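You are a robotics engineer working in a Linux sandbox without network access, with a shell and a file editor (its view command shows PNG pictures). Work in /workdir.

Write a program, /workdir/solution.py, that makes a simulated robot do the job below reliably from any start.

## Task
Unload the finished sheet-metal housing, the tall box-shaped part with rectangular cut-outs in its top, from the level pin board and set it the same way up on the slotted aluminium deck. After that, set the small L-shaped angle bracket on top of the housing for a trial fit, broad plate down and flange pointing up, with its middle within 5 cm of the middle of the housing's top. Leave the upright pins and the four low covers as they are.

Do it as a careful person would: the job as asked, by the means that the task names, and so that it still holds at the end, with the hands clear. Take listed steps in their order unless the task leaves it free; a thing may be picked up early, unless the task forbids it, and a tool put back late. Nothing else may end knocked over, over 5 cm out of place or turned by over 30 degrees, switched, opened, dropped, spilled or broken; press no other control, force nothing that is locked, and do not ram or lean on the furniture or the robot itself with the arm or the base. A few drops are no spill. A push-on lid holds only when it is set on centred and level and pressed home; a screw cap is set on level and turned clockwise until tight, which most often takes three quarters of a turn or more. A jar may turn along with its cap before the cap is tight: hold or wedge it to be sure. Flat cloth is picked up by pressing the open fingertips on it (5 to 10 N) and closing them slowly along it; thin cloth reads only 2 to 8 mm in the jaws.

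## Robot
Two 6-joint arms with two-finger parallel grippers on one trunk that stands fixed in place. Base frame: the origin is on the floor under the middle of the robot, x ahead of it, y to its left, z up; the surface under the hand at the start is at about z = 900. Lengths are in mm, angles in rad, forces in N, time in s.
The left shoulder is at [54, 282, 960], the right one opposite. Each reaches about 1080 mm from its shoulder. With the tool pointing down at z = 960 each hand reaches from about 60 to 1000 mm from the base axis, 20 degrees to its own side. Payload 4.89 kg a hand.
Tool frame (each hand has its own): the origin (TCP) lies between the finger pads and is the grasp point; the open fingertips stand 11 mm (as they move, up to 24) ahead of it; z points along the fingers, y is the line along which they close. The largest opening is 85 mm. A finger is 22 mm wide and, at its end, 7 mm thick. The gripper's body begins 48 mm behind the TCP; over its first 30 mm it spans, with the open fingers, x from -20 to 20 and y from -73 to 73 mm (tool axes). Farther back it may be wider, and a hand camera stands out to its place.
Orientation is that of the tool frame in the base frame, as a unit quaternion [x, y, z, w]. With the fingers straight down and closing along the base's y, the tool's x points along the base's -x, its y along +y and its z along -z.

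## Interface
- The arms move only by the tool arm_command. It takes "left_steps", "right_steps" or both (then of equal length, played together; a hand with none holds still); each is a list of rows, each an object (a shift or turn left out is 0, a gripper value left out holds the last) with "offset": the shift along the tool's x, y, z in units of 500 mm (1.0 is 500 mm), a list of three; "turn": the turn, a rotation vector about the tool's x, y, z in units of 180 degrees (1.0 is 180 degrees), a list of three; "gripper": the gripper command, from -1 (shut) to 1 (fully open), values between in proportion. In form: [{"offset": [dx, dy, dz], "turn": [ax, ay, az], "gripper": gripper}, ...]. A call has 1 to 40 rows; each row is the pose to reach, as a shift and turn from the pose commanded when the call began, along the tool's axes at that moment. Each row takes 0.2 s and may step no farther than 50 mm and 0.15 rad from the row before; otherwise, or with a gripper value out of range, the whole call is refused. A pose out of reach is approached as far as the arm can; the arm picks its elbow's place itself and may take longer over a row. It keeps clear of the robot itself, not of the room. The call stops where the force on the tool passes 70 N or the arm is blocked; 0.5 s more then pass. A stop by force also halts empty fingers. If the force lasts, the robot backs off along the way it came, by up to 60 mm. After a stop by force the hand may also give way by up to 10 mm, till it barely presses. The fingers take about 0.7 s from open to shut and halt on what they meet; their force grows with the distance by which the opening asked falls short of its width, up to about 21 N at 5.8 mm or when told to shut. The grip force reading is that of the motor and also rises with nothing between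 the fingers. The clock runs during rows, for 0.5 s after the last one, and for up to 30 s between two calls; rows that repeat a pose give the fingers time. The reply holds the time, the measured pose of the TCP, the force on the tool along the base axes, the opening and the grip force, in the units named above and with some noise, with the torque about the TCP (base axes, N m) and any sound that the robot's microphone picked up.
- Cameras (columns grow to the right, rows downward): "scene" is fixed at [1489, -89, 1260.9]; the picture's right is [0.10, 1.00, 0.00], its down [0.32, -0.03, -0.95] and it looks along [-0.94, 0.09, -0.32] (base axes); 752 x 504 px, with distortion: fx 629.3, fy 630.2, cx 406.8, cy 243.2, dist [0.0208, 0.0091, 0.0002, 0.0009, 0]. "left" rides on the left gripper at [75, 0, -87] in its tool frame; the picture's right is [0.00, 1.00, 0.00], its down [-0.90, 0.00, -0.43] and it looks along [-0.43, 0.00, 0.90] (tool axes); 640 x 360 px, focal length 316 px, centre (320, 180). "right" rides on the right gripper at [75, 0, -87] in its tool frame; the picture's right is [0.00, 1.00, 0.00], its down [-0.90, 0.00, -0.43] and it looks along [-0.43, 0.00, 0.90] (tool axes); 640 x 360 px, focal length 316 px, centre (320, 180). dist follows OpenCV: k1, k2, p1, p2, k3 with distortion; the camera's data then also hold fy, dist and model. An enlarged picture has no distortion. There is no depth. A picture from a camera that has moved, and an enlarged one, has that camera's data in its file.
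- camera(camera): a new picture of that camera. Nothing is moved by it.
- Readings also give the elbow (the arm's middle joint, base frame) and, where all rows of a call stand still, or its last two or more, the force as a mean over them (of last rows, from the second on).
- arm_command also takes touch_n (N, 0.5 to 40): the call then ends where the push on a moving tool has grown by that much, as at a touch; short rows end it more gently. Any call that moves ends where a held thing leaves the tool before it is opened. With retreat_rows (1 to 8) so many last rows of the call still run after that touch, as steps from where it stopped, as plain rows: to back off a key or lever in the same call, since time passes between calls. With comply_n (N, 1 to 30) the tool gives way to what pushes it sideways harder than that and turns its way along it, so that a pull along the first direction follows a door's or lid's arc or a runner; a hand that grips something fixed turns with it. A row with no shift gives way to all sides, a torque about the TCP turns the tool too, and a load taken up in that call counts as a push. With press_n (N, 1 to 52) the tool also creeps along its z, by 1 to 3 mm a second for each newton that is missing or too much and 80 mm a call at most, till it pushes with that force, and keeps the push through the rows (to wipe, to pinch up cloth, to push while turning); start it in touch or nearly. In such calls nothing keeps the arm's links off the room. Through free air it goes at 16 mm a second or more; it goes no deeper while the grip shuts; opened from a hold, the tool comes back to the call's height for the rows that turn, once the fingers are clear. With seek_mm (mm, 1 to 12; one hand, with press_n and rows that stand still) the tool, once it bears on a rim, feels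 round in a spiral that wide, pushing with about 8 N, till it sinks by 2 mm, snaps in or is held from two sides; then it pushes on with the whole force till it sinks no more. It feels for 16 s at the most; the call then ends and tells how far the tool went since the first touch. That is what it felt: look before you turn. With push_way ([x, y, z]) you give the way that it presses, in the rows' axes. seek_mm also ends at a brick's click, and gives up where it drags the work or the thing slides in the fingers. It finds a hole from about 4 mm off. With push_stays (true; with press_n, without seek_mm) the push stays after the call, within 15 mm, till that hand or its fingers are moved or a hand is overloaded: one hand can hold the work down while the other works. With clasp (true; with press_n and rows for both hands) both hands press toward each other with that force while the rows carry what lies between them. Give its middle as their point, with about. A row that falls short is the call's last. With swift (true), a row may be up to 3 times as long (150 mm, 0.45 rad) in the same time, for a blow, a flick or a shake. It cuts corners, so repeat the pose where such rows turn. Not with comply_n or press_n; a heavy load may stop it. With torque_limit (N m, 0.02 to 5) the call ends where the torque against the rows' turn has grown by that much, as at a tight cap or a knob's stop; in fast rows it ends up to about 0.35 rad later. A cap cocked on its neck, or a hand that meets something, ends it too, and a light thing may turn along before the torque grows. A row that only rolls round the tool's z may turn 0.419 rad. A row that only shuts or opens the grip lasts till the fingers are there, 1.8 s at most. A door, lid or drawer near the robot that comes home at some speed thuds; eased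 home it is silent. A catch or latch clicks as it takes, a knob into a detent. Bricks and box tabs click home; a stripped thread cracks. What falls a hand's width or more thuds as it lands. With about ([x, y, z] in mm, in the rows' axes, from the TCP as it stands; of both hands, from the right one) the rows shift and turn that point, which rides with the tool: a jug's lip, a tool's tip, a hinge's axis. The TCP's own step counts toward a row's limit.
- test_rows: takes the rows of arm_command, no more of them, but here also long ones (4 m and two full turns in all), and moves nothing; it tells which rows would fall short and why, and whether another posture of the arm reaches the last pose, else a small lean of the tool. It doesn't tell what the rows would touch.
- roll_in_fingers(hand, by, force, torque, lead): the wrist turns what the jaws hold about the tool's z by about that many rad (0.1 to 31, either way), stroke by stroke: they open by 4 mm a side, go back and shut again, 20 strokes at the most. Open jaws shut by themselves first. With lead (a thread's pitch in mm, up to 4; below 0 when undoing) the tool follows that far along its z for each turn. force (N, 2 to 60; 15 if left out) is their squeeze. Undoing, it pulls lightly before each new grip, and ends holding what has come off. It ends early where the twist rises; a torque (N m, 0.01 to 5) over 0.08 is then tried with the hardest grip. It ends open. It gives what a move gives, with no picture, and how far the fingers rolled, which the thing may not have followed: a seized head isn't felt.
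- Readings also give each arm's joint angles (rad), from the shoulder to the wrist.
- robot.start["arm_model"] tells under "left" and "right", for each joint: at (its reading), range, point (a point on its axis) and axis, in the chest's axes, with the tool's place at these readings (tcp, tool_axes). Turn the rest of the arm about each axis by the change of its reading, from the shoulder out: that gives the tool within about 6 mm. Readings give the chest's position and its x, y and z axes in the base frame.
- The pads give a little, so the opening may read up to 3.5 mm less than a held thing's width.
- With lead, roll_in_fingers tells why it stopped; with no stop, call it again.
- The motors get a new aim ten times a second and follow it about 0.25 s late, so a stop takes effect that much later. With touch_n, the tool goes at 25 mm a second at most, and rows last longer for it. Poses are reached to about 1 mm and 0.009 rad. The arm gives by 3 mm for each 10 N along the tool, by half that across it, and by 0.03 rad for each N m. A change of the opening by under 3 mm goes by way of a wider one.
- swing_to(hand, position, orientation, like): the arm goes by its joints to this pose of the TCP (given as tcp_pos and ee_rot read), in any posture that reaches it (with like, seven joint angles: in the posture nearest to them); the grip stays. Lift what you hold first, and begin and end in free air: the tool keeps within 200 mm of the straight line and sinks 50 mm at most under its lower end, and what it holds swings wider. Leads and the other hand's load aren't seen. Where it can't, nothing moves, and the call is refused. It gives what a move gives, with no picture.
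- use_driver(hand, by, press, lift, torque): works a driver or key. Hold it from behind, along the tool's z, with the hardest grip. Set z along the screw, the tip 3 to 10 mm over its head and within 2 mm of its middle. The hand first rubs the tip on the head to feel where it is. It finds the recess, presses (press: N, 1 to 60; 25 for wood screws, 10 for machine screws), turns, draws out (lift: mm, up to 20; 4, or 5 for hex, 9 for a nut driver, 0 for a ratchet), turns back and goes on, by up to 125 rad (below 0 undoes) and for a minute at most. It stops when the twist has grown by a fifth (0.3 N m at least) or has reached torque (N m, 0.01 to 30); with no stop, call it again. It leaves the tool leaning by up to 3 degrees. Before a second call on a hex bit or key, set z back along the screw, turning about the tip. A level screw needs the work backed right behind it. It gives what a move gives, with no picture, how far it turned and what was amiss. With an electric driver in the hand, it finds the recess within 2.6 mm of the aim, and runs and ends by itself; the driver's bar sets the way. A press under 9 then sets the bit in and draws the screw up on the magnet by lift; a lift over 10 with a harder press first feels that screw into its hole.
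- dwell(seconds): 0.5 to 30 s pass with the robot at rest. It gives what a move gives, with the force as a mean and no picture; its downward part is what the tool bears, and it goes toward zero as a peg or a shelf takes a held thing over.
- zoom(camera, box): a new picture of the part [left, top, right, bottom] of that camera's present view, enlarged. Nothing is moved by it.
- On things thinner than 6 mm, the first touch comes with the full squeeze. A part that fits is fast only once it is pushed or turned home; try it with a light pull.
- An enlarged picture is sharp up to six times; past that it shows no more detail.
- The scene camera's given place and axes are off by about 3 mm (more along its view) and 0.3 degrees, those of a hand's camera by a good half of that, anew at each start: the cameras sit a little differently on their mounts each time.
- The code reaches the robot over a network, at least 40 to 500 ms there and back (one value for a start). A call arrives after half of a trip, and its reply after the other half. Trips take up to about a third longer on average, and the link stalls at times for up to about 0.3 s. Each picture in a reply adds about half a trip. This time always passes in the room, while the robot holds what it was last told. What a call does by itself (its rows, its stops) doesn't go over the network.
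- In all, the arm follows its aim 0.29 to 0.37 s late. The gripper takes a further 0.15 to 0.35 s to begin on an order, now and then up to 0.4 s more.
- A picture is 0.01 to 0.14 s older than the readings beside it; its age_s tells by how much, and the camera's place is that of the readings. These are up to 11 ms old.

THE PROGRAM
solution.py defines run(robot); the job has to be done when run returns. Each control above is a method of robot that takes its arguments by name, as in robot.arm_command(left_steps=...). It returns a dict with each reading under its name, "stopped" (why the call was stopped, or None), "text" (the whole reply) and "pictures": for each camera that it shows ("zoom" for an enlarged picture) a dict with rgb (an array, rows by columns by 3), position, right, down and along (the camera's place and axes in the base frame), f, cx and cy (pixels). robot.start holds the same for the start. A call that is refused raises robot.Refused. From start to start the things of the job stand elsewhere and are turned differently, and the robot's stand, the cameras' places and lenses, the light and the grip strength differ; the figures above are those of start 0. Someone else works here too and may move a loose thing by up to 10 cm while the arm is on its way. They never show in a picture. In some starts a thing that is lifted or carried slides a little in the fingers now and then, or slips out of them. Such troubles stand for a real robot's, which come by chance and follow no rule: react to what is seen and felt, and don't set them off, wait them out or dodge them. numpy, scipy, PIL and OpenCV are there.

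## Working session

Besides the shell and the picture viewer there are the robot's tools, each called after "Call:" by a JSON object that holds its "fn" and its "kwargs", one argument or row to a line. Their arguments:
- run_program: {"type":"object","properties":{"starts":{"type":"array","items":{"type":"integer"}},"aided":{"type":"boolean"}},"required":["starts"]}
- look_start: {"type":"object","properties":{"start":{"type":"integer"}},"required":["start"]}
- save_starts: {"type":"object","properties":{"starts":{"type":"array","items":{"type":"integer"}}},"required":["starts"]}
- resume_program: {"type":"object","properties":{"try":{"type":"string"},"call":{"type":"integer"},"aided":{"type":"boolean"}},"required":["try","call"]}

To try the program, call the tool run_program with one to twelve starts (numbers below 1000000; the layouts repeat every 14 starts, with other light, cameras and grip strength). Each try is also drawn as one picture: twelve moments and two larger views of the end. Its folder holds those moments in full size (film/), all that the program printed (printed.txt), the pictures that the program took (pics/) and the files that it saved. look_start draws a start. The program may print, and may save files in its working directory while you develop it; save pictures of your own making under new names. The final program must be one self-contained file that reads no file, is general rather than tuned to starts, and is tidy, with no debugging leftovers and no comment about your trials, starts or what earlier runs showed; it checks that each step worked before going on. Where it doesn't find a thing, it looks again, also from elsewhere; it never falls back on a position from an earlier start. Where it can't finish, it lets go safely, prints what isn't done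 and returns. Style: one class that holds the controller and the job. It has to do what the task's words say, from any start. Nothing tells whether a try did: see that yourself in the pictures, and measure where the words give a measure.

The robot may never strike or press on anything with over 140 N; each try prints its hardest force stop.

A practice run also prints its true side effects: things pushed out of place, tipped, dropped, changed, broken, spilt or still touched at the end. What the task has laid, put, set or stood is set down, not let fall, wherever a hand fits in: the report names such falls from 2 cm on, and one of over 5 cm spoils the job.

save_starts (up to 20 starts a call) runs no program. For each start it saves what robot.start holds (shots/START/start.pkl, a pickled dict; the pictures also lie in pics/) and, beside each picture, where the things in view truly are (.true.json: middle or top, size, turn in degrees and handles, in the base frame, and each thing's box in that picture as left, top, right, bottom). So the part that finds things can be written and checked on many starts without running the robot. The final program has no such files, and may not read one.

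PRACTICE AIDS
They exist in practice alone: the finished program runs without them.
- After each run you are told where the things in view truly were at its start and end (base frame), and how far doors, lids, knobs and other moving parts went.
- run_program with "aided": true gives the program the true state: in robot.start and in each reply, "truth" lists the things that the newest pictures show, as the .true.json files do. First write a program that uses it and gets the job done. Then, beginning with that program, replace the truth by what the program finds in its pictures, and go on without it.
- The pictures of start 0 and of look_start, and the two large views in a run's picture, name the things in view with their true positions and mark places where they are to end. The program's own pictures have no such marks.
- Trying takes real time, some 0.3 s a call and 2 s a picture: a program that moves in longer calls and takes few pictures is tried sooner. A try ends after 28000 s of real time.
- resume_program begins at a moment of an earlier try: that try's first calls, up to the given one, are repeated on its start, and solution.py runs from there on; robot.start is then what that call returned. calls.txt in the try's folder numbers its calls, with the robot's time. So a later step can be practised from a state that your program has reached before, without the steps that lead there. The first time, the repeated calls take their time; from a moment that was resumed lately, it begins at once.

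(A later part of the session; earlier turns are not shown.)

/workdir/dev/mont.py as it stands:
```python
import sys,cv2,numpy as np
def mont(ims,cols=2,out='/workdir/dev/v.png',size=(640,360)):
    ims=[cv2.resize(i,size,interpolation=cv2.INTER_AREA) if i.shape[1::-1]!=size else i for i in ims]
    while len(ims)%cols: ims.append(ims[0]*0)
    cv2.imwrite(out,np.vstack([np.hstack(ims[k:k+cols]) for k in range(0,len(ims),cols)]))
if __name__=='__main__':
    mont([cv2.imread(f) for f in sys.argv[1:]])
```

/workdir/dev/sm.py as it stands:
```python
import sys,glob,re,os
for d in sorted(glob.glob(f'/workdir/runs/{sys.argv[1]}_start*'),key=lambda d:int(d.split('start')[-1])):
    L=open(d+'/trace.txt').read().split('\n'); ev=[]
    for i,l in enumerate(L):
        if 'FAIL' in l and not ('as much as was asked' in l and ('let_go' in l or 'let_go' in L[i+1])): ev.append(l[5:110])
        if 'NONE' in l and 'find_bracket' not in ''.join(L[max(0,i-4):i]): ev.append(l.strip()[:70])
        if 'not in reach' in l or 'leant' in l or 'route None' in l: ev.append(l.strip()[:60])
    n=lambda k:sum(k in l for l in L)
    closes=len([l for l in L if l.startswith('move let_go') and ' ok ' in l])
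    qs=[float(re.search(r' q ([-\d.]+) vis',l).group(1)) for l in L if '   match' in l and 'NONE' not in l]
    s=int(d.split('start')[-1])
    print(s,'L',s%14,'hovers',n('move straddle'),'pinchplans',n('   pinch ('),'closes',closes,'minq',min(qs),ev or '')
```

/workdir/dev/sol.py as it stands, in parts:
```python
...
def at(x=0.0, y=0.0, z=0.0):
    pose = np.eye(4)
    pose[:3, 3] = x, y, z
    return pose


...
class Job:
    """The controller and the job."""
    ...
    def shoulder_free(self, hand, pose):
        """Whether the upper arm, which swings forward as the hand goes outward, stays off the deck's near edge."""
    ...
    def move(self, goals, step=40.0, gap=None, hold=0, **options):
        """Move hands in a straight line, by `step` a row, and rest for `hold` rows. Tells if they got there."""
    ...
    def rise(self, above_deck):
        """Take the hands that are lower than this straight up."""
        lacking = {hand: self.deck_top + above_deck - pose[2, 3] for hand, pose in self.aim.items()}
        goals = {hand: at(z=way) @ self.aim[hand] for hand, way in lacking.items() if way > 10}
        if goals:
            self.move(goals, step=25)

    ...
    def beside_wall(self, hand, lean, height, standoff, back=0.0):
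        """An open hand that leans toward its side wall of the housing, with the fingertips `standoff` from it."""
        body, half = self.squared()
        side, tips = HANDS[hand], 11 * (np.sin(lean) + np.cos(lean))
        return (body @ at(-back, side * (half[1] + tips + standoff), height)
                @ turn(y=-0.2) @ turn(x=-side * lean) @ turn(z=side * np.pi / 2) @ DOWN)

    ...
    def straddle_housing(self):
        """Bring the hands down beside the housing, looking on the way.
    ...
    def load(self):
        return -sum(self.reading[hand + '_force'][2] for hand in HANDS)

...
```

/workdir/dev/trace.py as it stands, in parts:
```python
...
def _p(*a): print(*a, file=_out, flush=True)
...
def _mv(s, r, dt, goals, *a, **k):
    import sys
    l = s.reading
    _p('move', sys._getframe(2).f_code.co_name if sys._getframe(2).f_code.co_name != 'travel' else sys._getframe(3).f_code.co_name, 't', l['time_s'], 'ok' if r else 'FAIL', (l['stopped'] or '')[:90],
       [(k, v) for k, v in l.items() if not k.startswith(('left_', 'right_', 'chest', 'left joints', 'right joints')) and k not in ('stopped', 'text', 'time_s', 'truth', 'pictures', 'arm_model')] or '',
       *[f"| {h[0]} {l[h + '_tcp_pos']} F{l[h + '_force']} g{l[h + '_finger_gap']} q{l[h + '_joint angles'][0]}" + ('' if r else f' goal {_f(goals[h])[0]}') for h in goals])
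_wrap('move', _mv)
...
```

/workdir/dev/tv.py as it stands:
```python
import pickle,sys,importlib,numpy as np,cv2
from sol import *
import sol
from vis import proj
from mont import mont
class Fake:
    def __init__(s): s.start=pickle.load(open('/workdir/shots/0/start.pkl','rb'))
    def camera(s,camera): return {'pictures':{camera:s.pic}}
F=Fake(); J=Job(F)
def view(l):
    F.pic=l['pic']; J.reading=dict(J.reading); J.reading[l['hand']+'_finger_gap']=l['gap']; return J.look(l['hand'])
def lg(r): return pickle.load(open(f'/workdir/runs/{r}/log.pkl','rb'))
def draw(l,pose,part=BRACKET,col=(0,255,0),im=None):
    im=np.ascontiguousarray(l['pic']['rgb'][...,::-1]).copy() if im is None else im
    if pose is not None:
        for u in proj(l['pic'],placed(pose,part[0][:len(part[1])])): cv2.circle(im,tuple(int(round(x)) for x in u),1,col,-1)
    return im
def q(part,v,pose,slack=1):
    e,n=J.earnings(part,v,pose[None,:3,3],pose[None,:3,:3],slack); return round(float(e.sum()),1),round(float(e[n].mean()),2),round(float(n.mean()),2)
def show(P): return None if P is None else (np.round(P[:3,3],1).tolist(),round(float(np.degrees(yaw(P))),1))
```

```bash
cd /workdir; sed -n 56,75p runs/011_start5/calls.txt | cut -c1-220; cat runs/011_start5/printed.txt | tail -5; echo; grep -h -A9 "^move pinch_bracket.*g[0-3]\.[0-9] " runs/009_start5/trace.txt | cut -c1-150 | head -30; echo; for d in runs/0{08,09,10,11}_start*; do echo -n "$(basename $d): "; grep -h "^move carry_bracket" $d/trace.txt | grep -o " g[0-9.]*" | tr -d '\n'; echo; done
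```

```text
56 102.8 s camera
57 104.6 s arm_command
58 106.8 s arm_command
59 108.3 s arm_command
60 109.7 s arm_command
61 109.9 s camera
62 110.5 s test_rows
63 111.5 s arm_command
64 111.7 s camera
65 113.6 s arm_command
66 113.7 s camera
67 117.4 s arm_command
68 119.6 s arm_command
69 121.0 s arm_command
70 122.1 s arm_command
71 122.2 s camera
72 124.8 s arm_command
73 126.8 s arm_command
74 128.2 s arm_command
75 128.4 s camera
Done: the housing stands on the deck, with the bracket 4 mm from the middle of its top.

move pinch_bracket t 87.3 ok   | r [671.8, -260.8, 934.2] F[-1.0, 1.1, -0.4] g2.4 q0.04
move pinch_bracket t 88.7 ok   | r [670.7, -260.3, 951.9] F[-0.1, -0.5, -1.3] g2.4 q0.042
move carry_bracket t 90.3 ok   | r [656.3, -190.6, 951.5] F[-0.2, -0.3, -0.9] g2.4 q0.155
   match B 1 ([615.5, -163.4, 915.0], [0.1, 0.4, 147.6]) q 0.27 vis 0.64 0.3s pic 12
move carry_bracket t 92.8 ok   | r [656.3, -191.2, 1044.9] F[-0.2, -0.9, -0.7] g2.4 q0.154
move carry_bracket t 96.0 ok   | r [603.8, 59.7, 1044.8] F[0.2, 0.3, -0.5] g2.4 q0.538
   match B 1 ([562.8, 86.4, 997.2], [0.4, 1.9, 147.6]) q 0.33 vis 0.67 0.3s pic 13
move carry_bracket t 97.5 ok   | r [602.0, 58.7, 1053.6] F[0.4, 0.5, -1.1] g2.4 q0.532
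move move t 100.5 FAIL stopped in row 11 (right hand): the force on the tool changed by as much as was asked; the [('stopped in row 11 (right hand)', 
move let_go t 100.5 FAIL stopped in row 11 (right hand): the force on the tool changed by as much as was asked; the [('stopped in row 11 (right hand)'
move let_go t 102.7 ok   | r [600.9, 58.1, 1030.1] F[-0.2, -0.2, -0.1] g47.9 q0.532

008_start0:  g2.2 g2.2 g2.2
008_start2:  g2.2 g1.8 g1.8 g1.8 g1.8
009_start1:  g2.0 g2.0 g2.0
009_start10:  g1.8 g1.8 g1.8
009_start11:  g2.0 g2.0 g2.0
009_start12:  g2.2 g2.2 g2.2
009_start13:  g2.0 g2.0 g2.0
009_start3:  g2.0 g2.0 g2.0
009_start4:  g2.0 g2.0 g2.0
009_start5:  g2.4 g2.4 g2.4 g2.4
009_start6:  g1.9 g2.0 g2.0 g2.0
009_start7:  g1.7 g1.7 g1.7
009_start8:  g2.0 g2.0 g2.0
009_start9: 
010_start101: 
010_start102:  g1.7 g1.7 g1.7
010_start103:  g1.8 g1.8 g1.8
010_start104:  g2.1 g2.1 g2.1
010_start105:  g2.1 g2.1 g2.1
010_start106:  g1.9 g1.8 g1.8 g1.8
010_start107:  g2.0 g2.0 g2.0
010_start108:  g1.8 g1.8 g1.8
010_start109:  g2.0 g2.0 g2.0
010_start110:  g2.1 g2.1 g2.1
010_start111:  g1.9 g1.9 g1.9
010_start9:  g1.8 g1.8 g1.8
011_start101:  g1.8 g1.8 g1.8
011_start11:  g2.0 g2.0 g2.0
011_start5:  g1.8 g1.9 g0.0 g g2.0 g2.3 g1.9 g0.1 g g2.4 g2.4 g2.4
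```

```bash
cd /workdir; grep -n -B2 -A2 "q 0.1[0-9] vis" runs/011_start101/trace.txt | cut -c1-190; grep "straddle\|shift_h" runs/011_start101/trace.txt | tail -3 | cut -c1-190;  grep "straddle\|shift_h\|match H" runs/011_start11/trace.txt | tail -12 | cut -c1-190
```

```text
46-move pinch_bracket t 89.5 ok   | r [586.5, -457.4, 955.0] F[0.3, 0.3, -1.4] g1.8 q-0.326
47-move carry_bracket t 92.5 ok   | r [595.0, -257.6, 956.4] F[-0.1, -0.3, -0.7] g1.8 q0.052
48:   match B 1 ([549.3, -239.8, 914.0], [0.1, -0.1, 159.3]) q 0.15 vis 0.68 0.3s pic 12
49-move carry_bracket t 94.7 ok   | r [594.3, -256.6, 1043.7] F[-0.6, 0.8, -0.9] g1.8 q0.054
50-move carry_bracket t 97.9 ok   | r [605.7, -7.0, 1043.5] F[-0.1, 0.6, -1.2] g1.8 q0.45
51:   match B 1 ([560.3, 11.8, 1001.1], [0.1, -0.1, 159.3]) q 0.18 vis 0.68 0.4s pic 13
52-move move t 101.3 FAIL stopped in row 10 (right hand): the force on the tool changed by as much as was asked; the [('stopped in row 10 (right hand)', "the force on the tool changed by as 
53-move let_go t 101.3 FAIL stopped in row 10 (right hand): the force on the tool changed by as much as was asked; the [('stopped in row 10 (right hand)', "the force on the tool changed by a
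move straddle_housing t 18.9 ok   | l [938.9, 190.9, 949.6] F[0.2, -0.5, -0.5] g85.3 q-0.026 | r [937.1, -165.1, 948.9] F[0.9, 0.6, -0.4] g85.1 q0.005
move straddle_housing t 24.2 ok   | l [939.8, 190.9, 870.5] F[0.9, -0.1, -1.2] g85.3 q0.028 | r [937.5, -165.3, 870.3] F[0.0, 0.8, -0.2] g85.1 q0.005
move shift_housing t 25.8 ok   | l [938.5, 178.6, 868.5] F[0.0, -0.2, 0.0] g85.3 q0.044 | r [937.6, -154.4, 870.0] F[0.2, 0.0, -0.3] g85.1 q0.017
   match H 2 ([939.4, 111.5, 825.0], [0.0, 0.0, 0.0]) q 0.34 vis 1.00 2.8s pic 1
   match H 2 ([938.4, 112.0, 824.0], [0.0, 0.0, 0.0]) q 0.36 vis 1.00 0.3s pic 1
move straddle_housing t 14.1 ok   | l [737.8, 297.8, 1094.9] F[-0.2, -0.3, 0.3] g85.2 q-0.202 | r [739.6, -74.9, 1100.7] F[-0.3, -0.2, -0.2] g85.4 q0.145
move straddle_housing t 16.4 ok   | l [915.3, 296.0, 1018.2] F[-0.4, 0.0, 0.4] g85.2 q-0.155 | r [919.8, -73.1, 1017.2] F[-0.7, -0.4, 0.8] g85.4 q0.117
   match H 2 ([937.4, 112.0, 827.0], [0.0, 0.0, -0.2]) q 0.39 vis 0.92 0.7s pic 5
move straddle_housing t 18.6 ok   | l [938.3, 292.5, 956.9] F[-0.7, 0.3, -0.2] g85.2 q-0.147 | r [936.3, -67.0, 956.3] F[-0.5, 0.3, -0.4] g85.4 q0.12
   match H 2 ([936.9, 112.0, 827.0], [0.0, 0.0, 0.0]) q 0.35 vis 0.70 0.8s pic 7
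move straddle_housing t 23.6 ok   | l [939.0, 289.6, 874.0] F[-0.1, 0.0, -0.2] g85.2 q-0.089 | r [935.1, -66.2, 874.4] F[-0.3, -0.4, 0.7] g85.4 q0.122
move shift_housing t 25.1 ok   | l [938.1, 276.9, 876.8] F[0.8, -0.5, 0.2] g85.2 q-0.075 | r [937.7, -55.0, 875.0] F[-0.3, -0.2, 0.3] g85.4 q0.134
   match H 2 ([561.1, 190.8, 902.6], [0.0, 0.0, 0.7]) q 0.39 vis 0.89 0.8s pic 9
   match H 2 ([561.6, 190.8, 899.6], [0.0, 0.0, 0.2]) q 0.26 vis 0.90 0.8s pic 16
```

View /workdir/runs/011_start5/film.png

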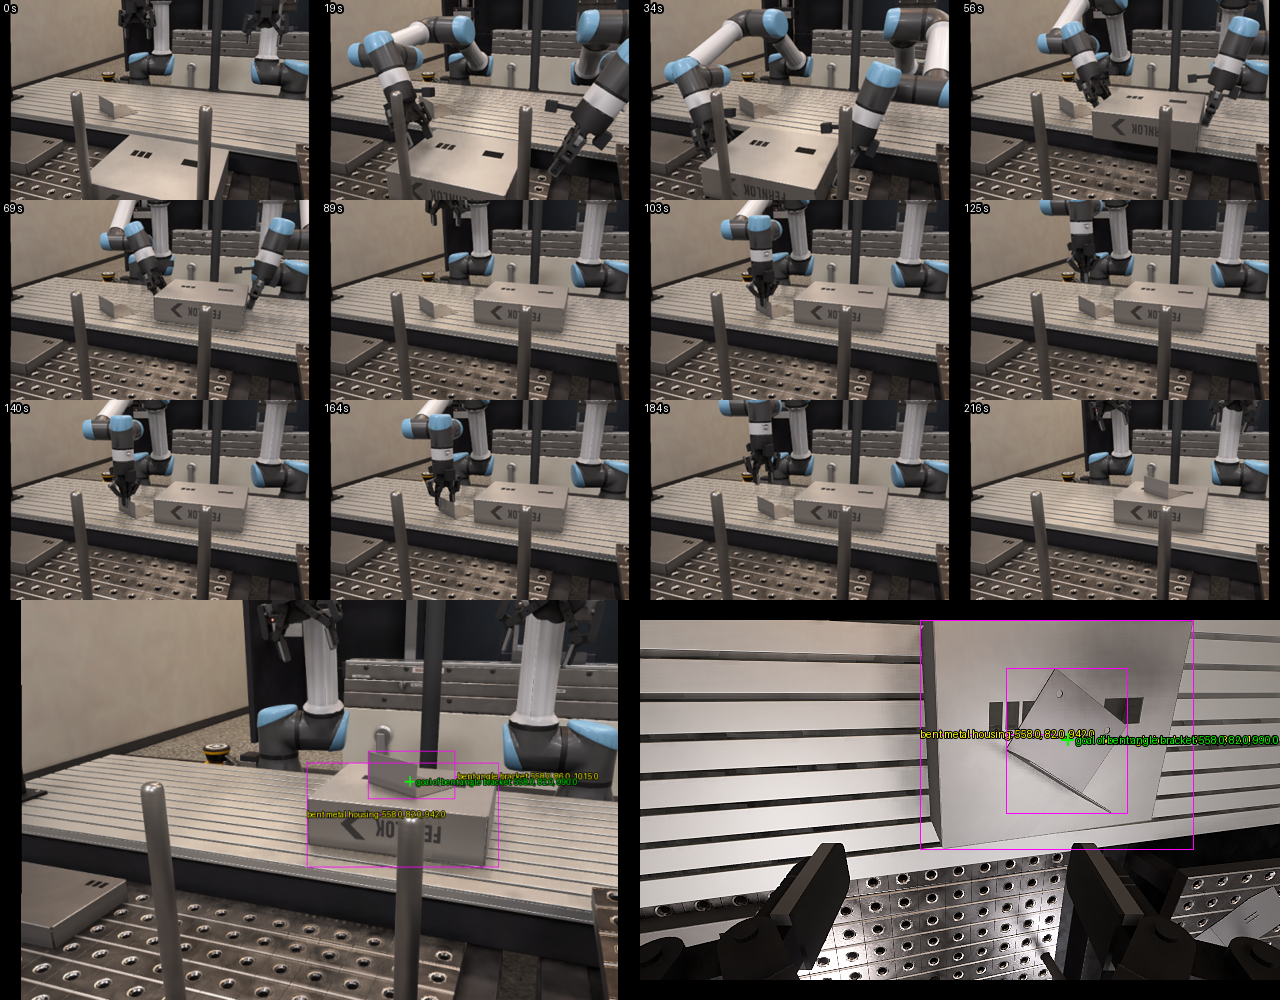

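```bash
cd /workdir; sed -i "s/ g{l\[h + '_finger_gap'\]} q/ g{l[h + '_finger_gap']} N{l[h + '_finger_force']} q/" dev/trace.py
cat > dev/shove.py <<'E'

# ==== practice only: push the housing toward the tilted board before the job ====
_unload = Job.unload_housing
def _shoved(self):
    d = [40, 65, 95][int(self.robot.start['left_tcp_pos'][0] * 10) % 3]
    _p('SHOVE', d)
    while not self.straddle_housing(): pass
    self.move({'left': at(z=150) @ self.aim['left']}, step=20)
    self.move({'right': at(-12, 14 + d, 0) @ self.aim['right']}, step=4)
    self.move({'right': at(0, -14, 0) @ self.aim['right']}, step=4)
    self.rise(125)
    _unload(self)
Job.unload_housing = _shoved
E
cat dev/sol.py dev/trace.py dev/shove.py > solution.py; python3 - <<'E'
import pickle
for s in range(14):
    st=pickle.load(open(f'/workdir/shots/{s}/start.pkl','rb')); print(s,[40,65,95][int(st['left_tcp_pos'][0]*10)%3],end='; ')
E
```

```text
0 65; 1 95; 2 95; 3 65; 4 65; 5 95; 6 40; 7 95; 8 40; 9 40; 10 40; 11 65; 12 65; 13 65; 
```

Call:
{"fn": "run_program", "kwargs": {
  "starts": [3,4,7,11,12]
}}

```text
start 3: the program ran to its end; ended at 160 s after 83 calls; force stops 0; side effects: none; picture: runs/012_start3/film.png
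truly, at the start (base frame, mm): bent metal housing middle [939.0, 13.0, 867.0], turned 90.0 degrees; slotted aluminium deck top [510.0, 130.0, 900.0], turned 90.0 degrees; bent angle bracket middle [537.0, -439.0, 930.0], turned 159.0 degrees
truly, at the end (base frame, mm): bent metal housing middle [559.0, 81.0, 942.0], turned 90.0 degrees; bent angle bracket middle [560.0, 81.0, 1015.0], turned 160.0 degrees
truly, parts that move: clipped blank flange turns from -100 (shut) to 100 (open) degrees: -0 at the start, -0 to -0 on the way, -0 at the end
Done: the housing stands on the deck, with the bracket 1 mm from the middle of its top.

start 4: the program ran to its end; ended at 153 s after 79 calls; force stops 0; side effects: none; picture: runs/012_start4/film.png
truly, at the start (base frame, mm): bent metal housing middle [839.0, 13.0, 867.0], turned 90.0 degrees; slotted aluminium deck top [410.0, 130.0, 900.0], turned 90.0 degrees; bent angle bracket middle [527.0, -327.0, 930.0], turned 170.0 degrees
truly, at the end (base frame, mm): bent metal housing middle [461.0, 73.0, 942.0], turned 89.0 degrees; bent angle bracket middle [461.0, 72.0, 1015.0], turned 170.0 degrees
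truly, parts that move: gauge probe slides from 0 (shut) to 28 (open) mm: -0 at the start, -0 to -0 on the way, -0 at the end; clipped blank flange turns from -100 (shut) to 100 (open) degrees: -0 at the start, -0 to -0 on the way, -0 at the end
Done: the housing stands on the deck, with the bracket 3 mm from the middle of its top.

start 7: the program ran to its end; ended at 157 s after 82 calls; force stops 0; side effects: none; picture: runs/012_start7/film.png
truly, at the start (base frame, mm): bent metal housing middle [889.0, 63.0, 867.0], turned 90.0 degrees; slotted aluminium deck top [460.0, 180.0, 900.0], turned 90.0 degrees; bent angle bracket middle [359.0, -185.0, 930.0], turned -97.0 degrees
truly, at the end (base frame, mm): bent metal housing middle [508.0, 143.0, 942.0], turned 89.0 degrees; bent angle bracket middle [509.0, 144.0, 1015.0], turned -97.0 degrees
truly, parts that move: clipped blank flange turns from -100 (shut) to 100 (open) degrees: -0 at the start, -0 to -0 on the way, -0 at the end
Done: the housing stands on the deck, with the bracket 5 mm from the middle of its top.

start 11: the program ran to its end; ended at 136 s after 78 calls; force stops 0; side effects: none; picture: runs/012_start11/film.png
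truly, at the start (base frame, mm): bent metal housing middle [939.0, 113.0, 867.0], turned 90.0 degrees; slotted aluminium deck top [510.0, 230.0, 900.0], turned 90.0 degrees; bent angle bracket middle [660.0, -124.0, 930.0], turned -30.0 degrees
truly, at the end (base frame, mm): bent metal housing middle [563.0, 193.0, 942.0], turned 90.0 degrees; bent angle bracket middle [564.0, 192.0, 1015.0], turned -30.0 degrees
truly, parts that move: clipped blank flange turns from -100 (shut) to 100 (open) degrees: -0 at the start, -0 to -0 on the way, -0 at the end
Done: the housing stands on the deck, with the bracket 3 mm from the middle of its top.

start 12: the program ran to its end; ended at 144 s after 85 calls; force stops 0; side effects: none; picture: runs/012_start12/film.png
truly, at the start (base frame, mm): bent metal housing middle [889.0, 63.0, 867.0], turned 90.0 degrees; slotted aluminium deck top [460.0, 180.0, 900.0], turned 90.0 degrees; bent angle bracket middle [291.0, -293.0, 930.0], turned -83.0 degrees
truly, at the end (base frame, mm): bent metal housing middle [507.0, 112.0, 942.0], turned 89.0 degrees; bent angle bracket middle [504.0, 111.0, 1015.0], turned -83.0 degrees
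truly, parts that move: clipped blank flange turns from -100 (shut) to 100 (open) degrees: -0 at the start, -0 to -0 on the way, -0 at the end
Done: the housing stands on the deck, with the bracket 3 mm from the middle of its top.
```

```bash
cd /workdir; for s in 3 7 12; do echo == $s; awk '/_shoved/{f=1} f' runs/012_start$s/trace.txt | sed 's/\[(.stopped.*)\] |/|/; s/the force on the tool changed.*the c/touch/' | grep -v "route\|_shoved" | awk '/stand_by/{exit} 1' | grep "FAIL\|match\|shift_h\|carry\|put_h" | cut -c1-215 | head -15; done; python3 dev/sm.py 012
```

```text
== 3
   match H 2 ([935.3, 81.0, 822.5], [0.0, 0.0, 0.0]) q 0.33 vis 0.74 0.9s pic 11
   match H 2 ([935.3, 82.0, 821.5], [0.0, 0.0, 0.2]) q 0.36 vis 0.94 0.9s pic 13
   match H 2 ([934.8, 82.5, 820.0], [0.0, 0.0, 0.2]) q 0.30 vis 0.71 1.2s pic 15
move straddle_housing t 57.9 FAIL stopped in row 8 (left hand): touch | l [932.9, 261.0, 891.7] F[0.2, 0.1, 0.4] g85.4 N0.1 q-0.068 goal [934.1, 260.2, 868.0] | r [936.6, -96.8, 889.7] F[0.5, 1.2, -1.2] g85.1 N0.1 q
   match H 2 ([935.3, 82.0, 821.5], [0.0, 0.0, 0.2]) q 0.36 vis 0.93 0.7s pic 17
   match H 2 ([934.8, 82.0, 820.5], [0.0, 0.0, 0.2]) q 0.33 vis 0.71 1.2s pic 19
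move shift_housing t 71.3 ok   | l [933.0, 245.4, 886.8] F[0.7, 0.0, 0.5] g85.4 N0.1 q0.019 | r [935.4, -84.6, 869.2] F[0.2, -1.5, 0.6] g85.1 N0.8 q0.101
move carry t 73.8 ok   | l [934.3, 243.3, 887.1] F[0.1, 39.8, 4.0] g85.5 N0.5 q0.028 | r [937.1, -82.5, 869.8] F[0.2, -38.9, -1.6] g85.7 N1.0 q0.108
move carry t 75.8 ok   | l [931.9, 243.5, 895.2] F[0.1, 39.7, -3.7] g85.1 N0.3 q0.03 | r [934.8, -82.3, 879.2] F[-0.1, -40.1, -6.1] g85.7 N0.8 q0.11
move carry t 80.0 ok   | l [929.3, 242.9, 978.1] F[1.4, 39.4, -2.7] g85.1 N0.5 q0.03 | r [931.7, -83.0, 963.0] F[0.9, -39.7, -6.0] g85.7 N1.1 q0.11
move carry t 82.7 ok   | l [899.1, 243.2, 979.3] F[-0.3, 40.1, -3.5] g85.1 N0.1 q0.031 | r [901.8, -82.7, 963.6] F[0.9, -39.8, -6.8] g85.7 N1.0 q0.113
move carry t 96.6 ok   | l [558.5, 242.7, 979.1] F[-1.4, 41.1, -2.8] g85.1 N0.2 q0.054 | r [560.6, -83.2, 963.6] F[0.0, -41.3, -6.1] g85.7 N1.0 q0.194
move carry t 98.4 ok   | l [558.5, 243.0, 976.7] F[-0.6, 40.6, -3.1] g85.1 N0.6 q0.054 | r [560.7, -82.9, 961.3] F[0.8, -40.4, -5.7] g85.7 N0.7 q0.194
move carry t 100.2 ok   | l [558.0, 242.9, 974.3] F[-0.1, 40.2, -2.9] g85.1 N0.2 q0.054 | r [561.1, -82.7, 958.9] F[0.4, -39.2, -5.6] g85.7 N0.9 q0.194
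move carry t 102.1 ok   | l [558.7, 243.1, 972.7] F[-0.4, 40.6, -3.4] g85.1 N0.3 q0.054 | r [561.1, -82.7, 955.5] F[0.2, -38.7, -5.6] g85.7 N1.0 q0.194
== 7
   match H 2 ([885.2, 96.6, 826.0], [0.0, 0.0, -0.9]) q 0.40 vis 0.73 0.9s pic 15
   match H 2 ([885.2, 98.1, 821.5], [0.0, 0.0, -1.6]) q 0.29 vis 0.94 0.9s pic 17
   match H 2 ([884.7, 98.1, 821.5], [0.0, 0.0, -1.2]) q 0.28 vis 0.72 1.0s pic 19
move shift_housing t 68.7 ok   | l [888.6, 264.8, 868.3] F[0.9, 0.4, -0.1] g85.5 N0.0 q-0.066 | r [882.1, -68.2, 870.9] F[0.2, -2.6, 0.0] g85.2 N0.0 q0.131
move carry t 71.2 ok   | l [889.7, 262.6, 869.0] F[1.0, 39.4, -1.8] g85.7 N0.3 q-0.056 | r [884.8, -64.9, 871.6] F[-1.1, -40.5, -2.3] g85.7 N0.8 q0.14
move carry t 73.2 ok   | l [887.5, 262.2, 878.8] F[0.7, 40.0, -5.6] g85.2 N0.3 q-0.056 | r [882.7, -65.2, 881.2] F[-2.0, -39.5, -3.3] g85.7 N1.1 q0.14
move carry t 77.6 ok   | l [884.8, 262.6, 961.9] F[1.0, 40.4, -4.9] g85.2 N0.4 q-0.056 | r [880.0, -64.8, 964.6] F[-0.8, -39.8, -4.3] g85.7 N1.0 q0.14
move carry t 80.8 ok   | l [854.7, 306.5, 962.4] F[1.5, 39.5, -4.8] g85.4 N1.1 q-0.117 | r [850.1, -20.9, 964.9] F[-0.2, -40.4, -3.6] g85.7 N0.9 q0.201
move carry t 94.8 ok   | l [511.2, 306.1, 963.3] F[1.7, 40.2, -5.6] g85.2 N0.8 q-0.22 | r [505.7, -20.9, 965.3] F[-1.1, -40.5, -4.0] g85.7 N0.6 q0.349
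move carry t 96.7 ok   | l [511.5, 306.1, 961.2] F[1.6, 39.6, -5.3] g85.2 N0.0 q-0.218 | r [506.1, -21.5, 963.2] F[-0.8, -39.6, -3.7] g85.7 N1.3 q0.347
move carry t 98.8 ok   | l [511.7, 306.1, 957.8] F[0.9, 41.1, -4.9] g85.7 N0.1 q-0.218 | r [506.5, -21.0, 959.9] F[-1.2, -40.8, -2.9] g85.7 N1.4 q0.347
move carry t 100.7 ok   | l [511.6, 305.8, 956.0] F[0.5, 38.9, -4.6] g85.7 N0.0 q-0.218 | r [506.4, -21.5, 957.5] F[-0.8, -38.9, -3.5] g85.7 N1.3 q0.347
move carry t 102.6 ok   | l [511.7, 305.8, 953.6] F[1.4, 38.7, -5.3] g85.7 N0.2 q-0.218 | r [506.1, -21.6, 955.4] F[-0.5, -38.7, -3.3] g85.7 N1.1 q0.347
move carry t 104.5 ok   | l [511.6, 305.8, 951.0] F[0.9, 39.1, -4.3] g85.7 N0.1 q-0.218 | r [506.2, -21.5, 952.8] F[-0.7, -40.6, -3.6] g85.7 N0.4 q0.347
move carry t 106.3 ok   | l [511.6, 306.1, 948.4] F[0.6, 40.6, -3.9] g85.7 N0.0 q-0.22 | r [506.4, -21.1, 950.0] F[-1.2, -39.7, -3.7] g85.7 N1.3 q0.347
== 12
   match H 2 ([859.8, 111.1, 821.0], [0.0, 0.0, -0.9]) q 0.28 vis 0.76 0.9s pic 17
   match H 2 ([859.8, 110.6, 821.5], [0.0, 0.0, -1.2]) q 0.35 vis 0.94 0.9s pic 19
   match H 2 ([859.8, 110.6, 821.0], [0.0, 0.0, -1.2]) q 0.35 vis 0.72 1.1s pic 21
move shift_housing t 62.0 ok   | l [864.6, 276.0, 868.8] F[0.7, -0.3, 0.3] g85.2 N0.1 q-0.082 | r [854.7, -56.4, 869.6] F[0.1, 1.0, 0.3] g85.2 N0.1 q0.15
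move carry t 64.4 ok   | l [865.8, 274.2, 869.4] F[1.6, 40.2, -2.5] g85.5 N0.1 q-0.072 | r [856.5, -53.3, 869.9] F[-2.7, -40.0, 0.9] g85.4 N0.4 q0.159
move carry t 66.3 ok   | l [866.4, 274.1, 880.1] F[1.5, 39.4, -3.6] g85.5 N0.0 q-0.072 | r [857.1, -53.1, 879.2] F[-2.3, -38.7, -5.3] g85.4 N0.3 q0.159
move carry t 70.7 ok   | l [865.4, 273.7, 966.1] F[3.5, 40.2, -4.5] g85.5 N0.5 q-0.072 | r [857.2, -53.8, 964.9] F[-2.9, -39.9, -4.1] g85.4 N0.8 q0.159
move carry t 73.2 ok   | l [836.0, 275.0, 966.2] F[2.7, 40.3, -3.8] g85.5 N0.6 q-0.075 | r [826.7, -52.5, 965.4] F[-2.0, -40.3, -4.6] g85.4 N0.8 q0.166
move carry t 86.1 ok   | l [512.1, 274.9, 966.7] F[1.3, 38.9, -5.3] g85.5 N0.4 q-0.138 | r [502.0, -52.4, 965.4] F[-2.4, -38.9, -4.6] g85.4 N0.2 q0.288
move carry t 87.9 ok   | l [511.7, 274.5, 963.8] F[2.4, 40.8, -4.4] g85.5 N0.7 q-0.136 | r [501.9, -52.6, 963.1] F[-2.2, -41.1, -4.4] g85.4 N0.1 q0.286
move carry t 89.6 ok   | l [511.8, 275.2, 961.7] F[3.0, 39.3, -4.8] g85.5 N0.3 q-0.138 | r [501.9, -52.0, 960.4] F[-2.7, -39.5, -4.0] g85.4 N0.8 q0.288
move carry t 91.3 ok   | l [511.9, 274.9, 958.5] F[3.2, 39.1, -3.4] g85.5 N0.1 q-0.138 | r [501.9, -52.2, 958.0] F[-2.3, -39.5, -3.4] g85.4 N0.5 q0.288
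move carry t 93.1 ok   | l [512.0, 274.3, 956.8] F[1.8, 39.5, -4.7] g85.5 N0.1 q-0.136 | r [501.7, -52.9, 955.2] F[-1.0, -41.1, -3.4] g85.4 N0.8 q0.286
move carry t 94.8 ok   | l [512.3, 275.1, 954.1] F[2.2, 40.1, -3.5] g85.5 N0.0 q-0.138 | r [502.5, -52.3, 952.7] F[-1.8, -38.6, -3.7] g85.4 N0.8 q0.288
move carry t 96.6 ok   | l [512.1, 274.9, 951.9] F[0.7, 39.8, -4.8] g85.5 N0.2 q-0.136 | r [501.7, -52.6, 950.7] F[-1.9, -41.3, -4.5] g85.4 N0.6 q0.288
3 L 3 hovers 11 pinchplans 1 closes 1 minq 0.16 ['straddle_housing t 57.9 FAIL stopped in row 8 (left hand): the force on the tool changed by as much as wa']
4 L 4 hovers 11 pinchplans 1 closes 1 minq 0.22 ['straddle_housing t 54.0 FAIL stopped in row 8 (left hand): the force on the tool changed by as much as wa']
7 L 7 hovers 10 pinchplans 1 closes 1 minq 0.2 
11 L 11 hovers 11 pinchplans 1 closes 1 minq 0.25 ['straddle_housing t 46.7 FAIL stopped in row 8 (left hand): the force on the tool changed by as much as wa']
12 L 12 hovers 11 pinchplans 1 closes 1 minq 0.2 ["match H 2 ('NONE', [863.0, 47.0, 821.0]) q 0.31 vis 0.60 1.1s pic 9"]
```

```bash
cd /workdir/dev; grep -n "match" ../runs/012_start3/trace.txt | tail -8 | cut -c1-130; python3 - <<'E'
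from tv import *
L=lg('011_start101')
ims=[draw(L[i],None) for i in (11,12,13,14)]
cv2.imwrite('v.png',np.vstack([np.hstack(ims[:2]),np.hstack(ims[2:])]))
E
```

```text
60:   match H 2 ([559.3, 81.8, 898.4], [0.0, 0.0, -0.0]) q 0.40 vis 0.79 0.7s pic 21
64:   match B 1 ([537.9, -440.0, 900.0], [0.0, 0.0, 159.9]) q 0.33 vis 1.00 0.7s pic 22
66:   match B 1 ([538.5, -439.7, 899.0], [0.0, 0.0, 159.9]) q 0.34 vis 0.88 0.6s pic 23
71:   match B 1 ([547.7, -168.6, 908.4], [0.2, -0.2, 160.0]) q 0.32 vis 0.71 0.4s pic 24
74:   match B 1 ([556.7, 81.3, 994.8], [0.2, -0.2, 160.0]) q 0.33 vis 0.72 0.3s pic 25
81:   match B 1 ([559.8, 80.6, 983.4], [0.0, 0.0, 159.4]) q 0.35 vis 1.00 0.5s pic 26
83:   match H 2 ([558.3, 80.3, 898.8], [0.0, 0.0, -0.0]) q 0.27 vis 0.89 0.9s pic 28
84:   match B 2 ([558.1, 80.1, 984.4], [0.0, 0.0, 159.9]) q 0.31 vis 1.00 0.7s pic 28
```

View /workdir/dev/v.png

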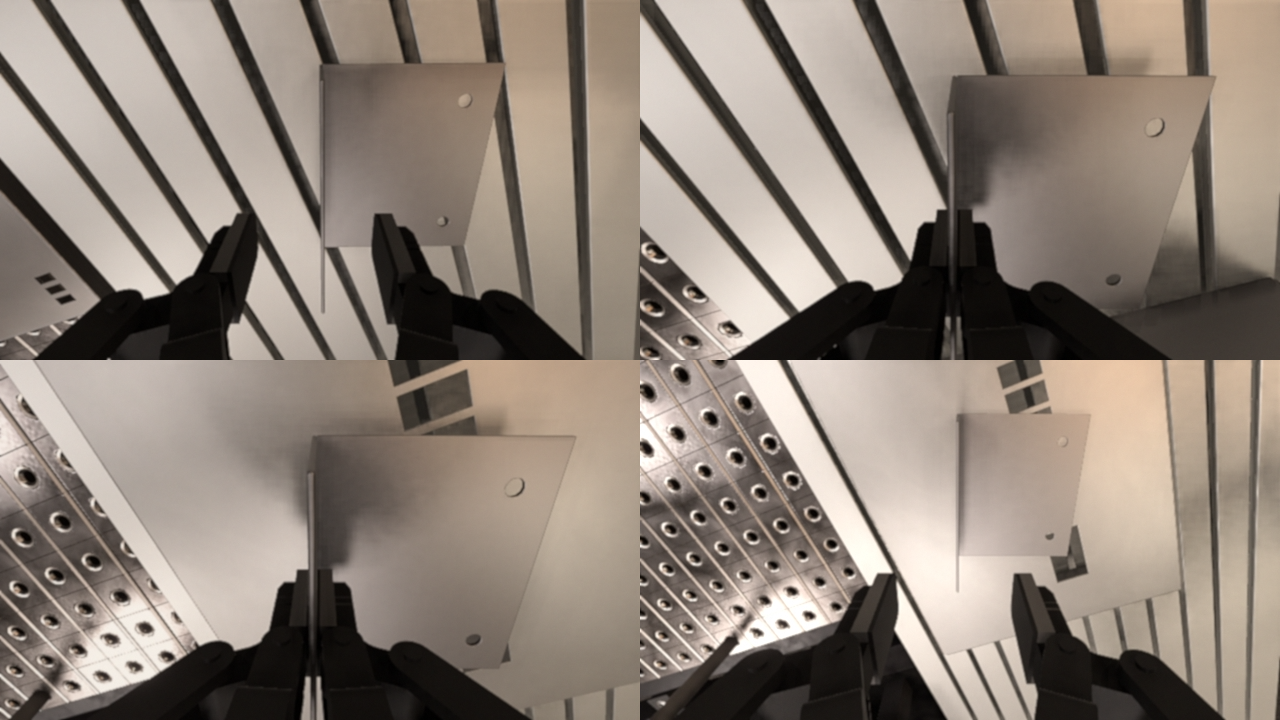

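Call:
{"fn": "run_program", "kwargs": {
  "starts": [1,2]
}}

```text
start 1: the program ran to its end; ended at 167 s after 80 calls; force stops 0; side effects: none; picture: runs/013_start1/film.png
truly, at the start (base frame, mm): bent metal housing middle [889.0, 113.0, 867.0], turned 90.0 degrees; slotted aluminium deck top [460.0, 230.0, 900.0], turned 90.0 degrees; bent angle bracket middle [444.0, -308.0, 930.0], turned -177.0 degrees; gauge probe middle [635.0, -668.0, 1145.0], slid to -0.0 (shut 0.0, open 28.0); locating pin middle [1027.0, 249.0, 964.0], turned 90.0 degrees
truly, at the end (base frame, mm): bent metal housing middle [510.0, 192.0, 942.0], turned 90.0 degrees; bent angle bracket middle [510.0, 193.0, 1015.0], turned -177.0 degrees
truly, parts that move: gauge probe slides from 0 (shut) to 28 (open) mm: -0 at the start, -0 to -0 on the way, -0 at the end; clipped blank flange turns from -100 (shut) to 100 (open) degrees: -0 at the start, -0 to -0 on the way, -0 at the end
Done: the housing stands on the deck, with the bracket 1 mm from the middle of its top.

start 2: the program ran to its end; ended at 102 s after 51 calls; force stops 0; side effects: none; picture: runs/013_start2/film.png
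truly, at the start (base frame, mm): bent metal housing middle [839.0, 63.0, 867.0], turned 90.0 degrees; slotted aluminium deck top [410.0, 180.0, 900.0], turned 90.0 degrees; bent angle bracket middle [426.0, -169.0, 930.0], turned -31.0 degrees
truly, at the end (base frame, mm): bent metal housing middle [797.0, 183.0, 862.0], turned 90.0 degrees; slotted aluminium deck top [410.0, 180.0, 900.0], turned 90.0 degrees; bent angle bracket middle [526.0, -318.0, 930.0], turned -31.0 degrees; locating pin middle [1002.0, 386.0, 1067.0], turned 90.0 degrees; locating pin middle [977.0, -55.0, 964.0], turned 90.0 degrees; locating pin middle [977.0, 199.0, 964.0], turned 90.0 degrees; clipped blank middle [942.0, 476.0, 941.0], turned 136.0 degrees; clipped blank flange middle [846.0, 569.0, 958.0], turned to -0.0 degrees (shut -100.0, open 100.0)
truly, parts that move: clipped blank flange turns from -100 (shut) to 100 (open) degrees: -0 at the start, -0 to -0 on the way, -0 at the end
Not done: the housing is not on the deck and the bracket is not on the housing (a move through free air fell short).
```

```bash
cd /workdir; for s in 1 2; do echo == $s; awk '/SHOVE/{f=1} f' runs/013_start$s/trace.txt | sed 's/\[(.stopped.*)\] |/|/; s/the force on the tool changed.*the c/touch/; s/ N[0-9.]* q/ q/g' | grep -v "route" | awk '/shift_h/{print; exit} 1' | grep "FAIL\|match H\|shift_h\|_shoved" | cut -c1-225 | head -22; done
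```

```text
== 1
   match H 2 ([889.0, 115.0, 822.0], [0.0, 0.0, 0.0]) q 0.31 vis 0.93 0.7s pic 5
   match H 2 ([889.0, 115.0, 821.5], [0.0, 0.0, 0.2]) q 0.24 vis 0.68 0.8s pic 7
move _shoved t 31.2 ok   | l [885.5, 291.0, 1019.9] F[-0.2, -0.6, -0.3] g85.0 q-0.098
move _shoved t 37.8 ok   | r [876.2, 43.6, 870.3] F[1.2, -2.3, 1.0] g85.0 q0.262
move _shoved t 39.5 ok   | r [877.1, 30.2, 870.7] F[-0.7, 0.2, -0.5] g85.0 q0.246
   match H 2 ([882.1, 207.0, 825.0], [0.0, 0.0, 0.2]) q 0.31 vis 0.74 0.9s pic 9
   match H 2 ([881.6, 210.5, 821.5], [0.0, 0.0, 0.5]) q 0.31 vis 0.94 1.3s pic 11
   match H 2 ([881.6, 210.5, 822.0], [0.0, 0.0, 0.5]) q 0.27 vis 0.70 0.9s pic 13
move straddle_housing t 56.6 FAIL stopped in row 5 (left hand): touch | l [880.1, 388.2, 917.1] F[-1.4, -2.8, 4.3] g85.0 q-0.253 goal [880.2, 388.2, 870.0] | r [882.1, 31.8, 914.7] F[0.3, -0.7, -0.7] g85.0 q0.248 goal [883.1,
   match H 2 ([881.6, 211.0, 820.5], [0.0, 0.0, 0.2]) q 0.31 vis 0.94 1.2s pic 15
   match H 2 ([881.6, 210.5, 821.5], [0.0, 0.0, 0.5]) q 0.23 vis 0.69 1.0s pic 17
move shift_housing t 71.3 ok   | l [879.3, 375.1, 887.6] F[0.2, 0.1, 0.5] g85.0 q-0.148 | r [882.0, 42.6, 870.0] F[-0.6, 0.5, 0.5] g85.0 q0.26
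== 2
   match H 2 ([840.1, 63.0, 820.0], [0.0, 0.0, 0.2]) q 0.39 vis 0.94 0.7s pic 5
   match H 2 ('NONE', [798.0, 95.0, 820.0]) q 0.37 vis 0.48 1.0s pic 7
   match H 2 ([798.5, 95.3, 820.0], [0.0, 0.0, -2.1]) q 0.36 vis 0.85 0.9s pic 9
   match H 2 ([798.5, 95.3, 819.5], [0.0, 0.0, -1.9]) q 0.37 vis 0.93 0.7s pic 11
   match H 2 ([800.5, 95.3, 819.0], [0.0, 0.0, -2.1]) q 0.36 vis 0.71 1.1s pic 13
move _shoved t 46.8 ok   | l [807.1, 273.0, 1017.5] F[-0.2, -0.3, 0.4] g85.0 q-0.086
move _shoved t 53.4 ok   | r [782.0, 19.2, 868.2] F[0.5, -18.2, -0.1] g85.2 q0.269
move _shoved t 55.3 ok   | r [781.7, 13.6, 868.3] F[0.9, 0.4, 0.0] g85.2 q0.26
move let_go t 82.6 FAIL stopped in row 3 (right hand): the force on the tool changed by as much as was asked; the  | r [482.4, -293.6, 949.0] F[0.9, -0.8, 0.7] g1.8 q-0.021 goal [482.4, -293.9, 915.5]
   match H 2 ([796.0, 190.5, 822.5], [0.0, 0.0, 2.3]) q 0.18 vis 0.74 1.0s pic 19
move straddle_housing t 97.6 FAIL   | l [787.3, 279.8, 1012.5] F[1.0, 0.1, 0.6] g85.0 q-0.164 goal [768.4, 374.4, 1017.5] | r [772.1, -87.7, 1013.2] F[-0.2, 1.4, 0.0] g85.4 q0.122 goal [783.5, 4.9, 1017.5]
```

```bash
cd /workdir/dev; python3 - <<'E'
from tv import *
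import json,glob
for s in range(14):
    t=json.load(open(glob.glob(f'../shots/{s}/pics/*scene*.true.json')[0]))['things']
    d={x['name']:x for x in t}
    print(s,[ (k[5:10],v.get('centre',v.get('top'))[:2]) for k,v in d.items() if 'housing' in k or 'bracket' in k])
for edge,hx in ((660,839),(710,889),(760,939)):
  J.deck_edge=edge
  for dx in (0,-41):
   for name,(lean,h,so,back) in dict(first=(.5,275,20,200),hover=(.5,195,20,20),h3=(.3,195,20,20),grip=(.3,48,14,0),land=(.3,48,15,380+dx),landc=(.1,48,15,380+dx)).items():
    for y in range(0,400,2):
        J.housing=at(hx+dx,y,825)
        if not J.shoulder_free('left',J.beside_wall('left',lean,h,so,back)): break
    print(edge,dx,name,y,end=' | ')
   print()
E
```

```text
0 [('metal', [889.0, 13.0]), ('angle', [351.0, -201.0])]
1 [('metal', [889.0, 113.0]), ('angle', [444.0, -308.0])]
2 [('metal', [839.0, 63.0]), ('angle', [426.0, -169.0])]
3 [('metal', [939.0, 13.0]), ('angle', [537.0, -439.0])]
4 [('metal', [839.0, 13.0]), ('angle', [527.0, -327.0])]
5 [('metal', [939.0, 63.0]), ('angle', [631.0, -233.0])]
6 [('metal', [839.0, 13.0]), ('angle', [445.0, -406.0])]
7 [('metal', [889.0, 63.0]), ('angle', [359.0, -185.0])]
8 [('metal', [889.0, 63.0]), ('angle', [408.0, -102.0])]
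9 [('metal', [889.0, 63.0]), ('angle', [407.0, -407.0])]
10 [('metal', [839.0, 63.0]), ('angle', [604.0, -389.0])]
11 [('metal', [939.0, 113.0]), ('angle', [660.0, -124.0])]
12 [('metal', [889.0, 63.0]), ('angle', [291.0, -293.0])]
13 [('metal', [889.0, 63.0]), ('angle', [578.0, -275.0])]
660 0 first 106 | 660 0 hover 146 | 660 0 h3 192 | 660 0 grip 202 | 660 0 land 114 | 660 0 landc 162 | 
660 -41 first 96 | 660 -41 hover 138 | 660 -41 h3 182 | 660 -41 grip 192 | 660 -41 land 114 | 660 -41 landc 162 | 
710 0 first 374 | 710 0 hover 398 | 710 0 h3 398 | 710 0 grip 398 | 710 0 land 294 | 710 0 landc 342 | 
710 -41 first 344 | 710 -41 hover 398 | 710 -41 h3 398 | 710 -41 grip 398 | 710 -41 land 294 | 710 -41 landc 342 | 
760 0 first 398 | 760 0 hover 398 | 760 0 h3 398 | 760 0 grip 398 | 760 0 land 398 | 760 0 landc 398 | 
760 -41 first 398 | 760 -41 hover 398 | 760 -41 h3 398 | 760 -41 grip 398 | 760 -41 land 398 | 760 -41 landc 398 | 
```

```bash
cd /workdir/dev; wc -l pl.py; cat pl.py | head -60; nproc; python3 -c "
import pickle;M=pickle.load(open('/workdir/shots/0/start.pkl','rb'))['arm_model'];print(M['right'])"
```

```text
10 pl.py
import sys,re
L=open(sys.argv[1]).read().split('\n')
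out=[];cur=''
for l in L:
    if l.startswith('      '):
        l=re.sub(r' M \[.*?\]','',l.strip()).replace('truth ','').replace("'",'').replace('.0,',',').replace('.0]',']').replace(', ',',')
        cur+=' | '+l
    else:
        out.append(cur); cur=l.replace(' []','')[:int(sys.argv[2]) if len(sys.argv)>2 else 60]
print('\n'.join(out))
2
{'at': [0.09599, -0.07435, 0.0, 1.61722, 1.54305, 1.5708, 0.09599], 'range': [[-2.96706, 2.96706], [-1.65806, 1.95477], [0.0, 0.0], [0.03491, 2.86234], [-1.15192, 4.76475], [-2.96706, 2.96706], [-3.05433, 3.05433]], 'point': [[60.0, -420.0, 0.0], [46.8, -282.6, 0.0], [46.8, -282.6, 0.0], [27.9, -416.1, 423.8], [418.0, -378.5, 434.7], [405.8, -252.1, 434.7], [505.4, -242.5, 334.7]], 'axis': [[0.0, 0.0, 1.0], [-0.0958, 0.9954, 0.0], [0.0, 0.0, 0.0], [-0.0958, 0.9954, 0.0], [0.0958, -0.9954, 0.0], [-0.9954, -0.0958, 0.0], [0.0, 0.0001, -1.0]], 'slides': [False, False, False, False, False, False, False], 'tcp': [505.4, -242.5, 192.7], 'tool_axes': [[-1.0, 0.0, 0.0], [0.0, 1.0, 0.0001], [0.0, 0.0001, -1.0]]}
```

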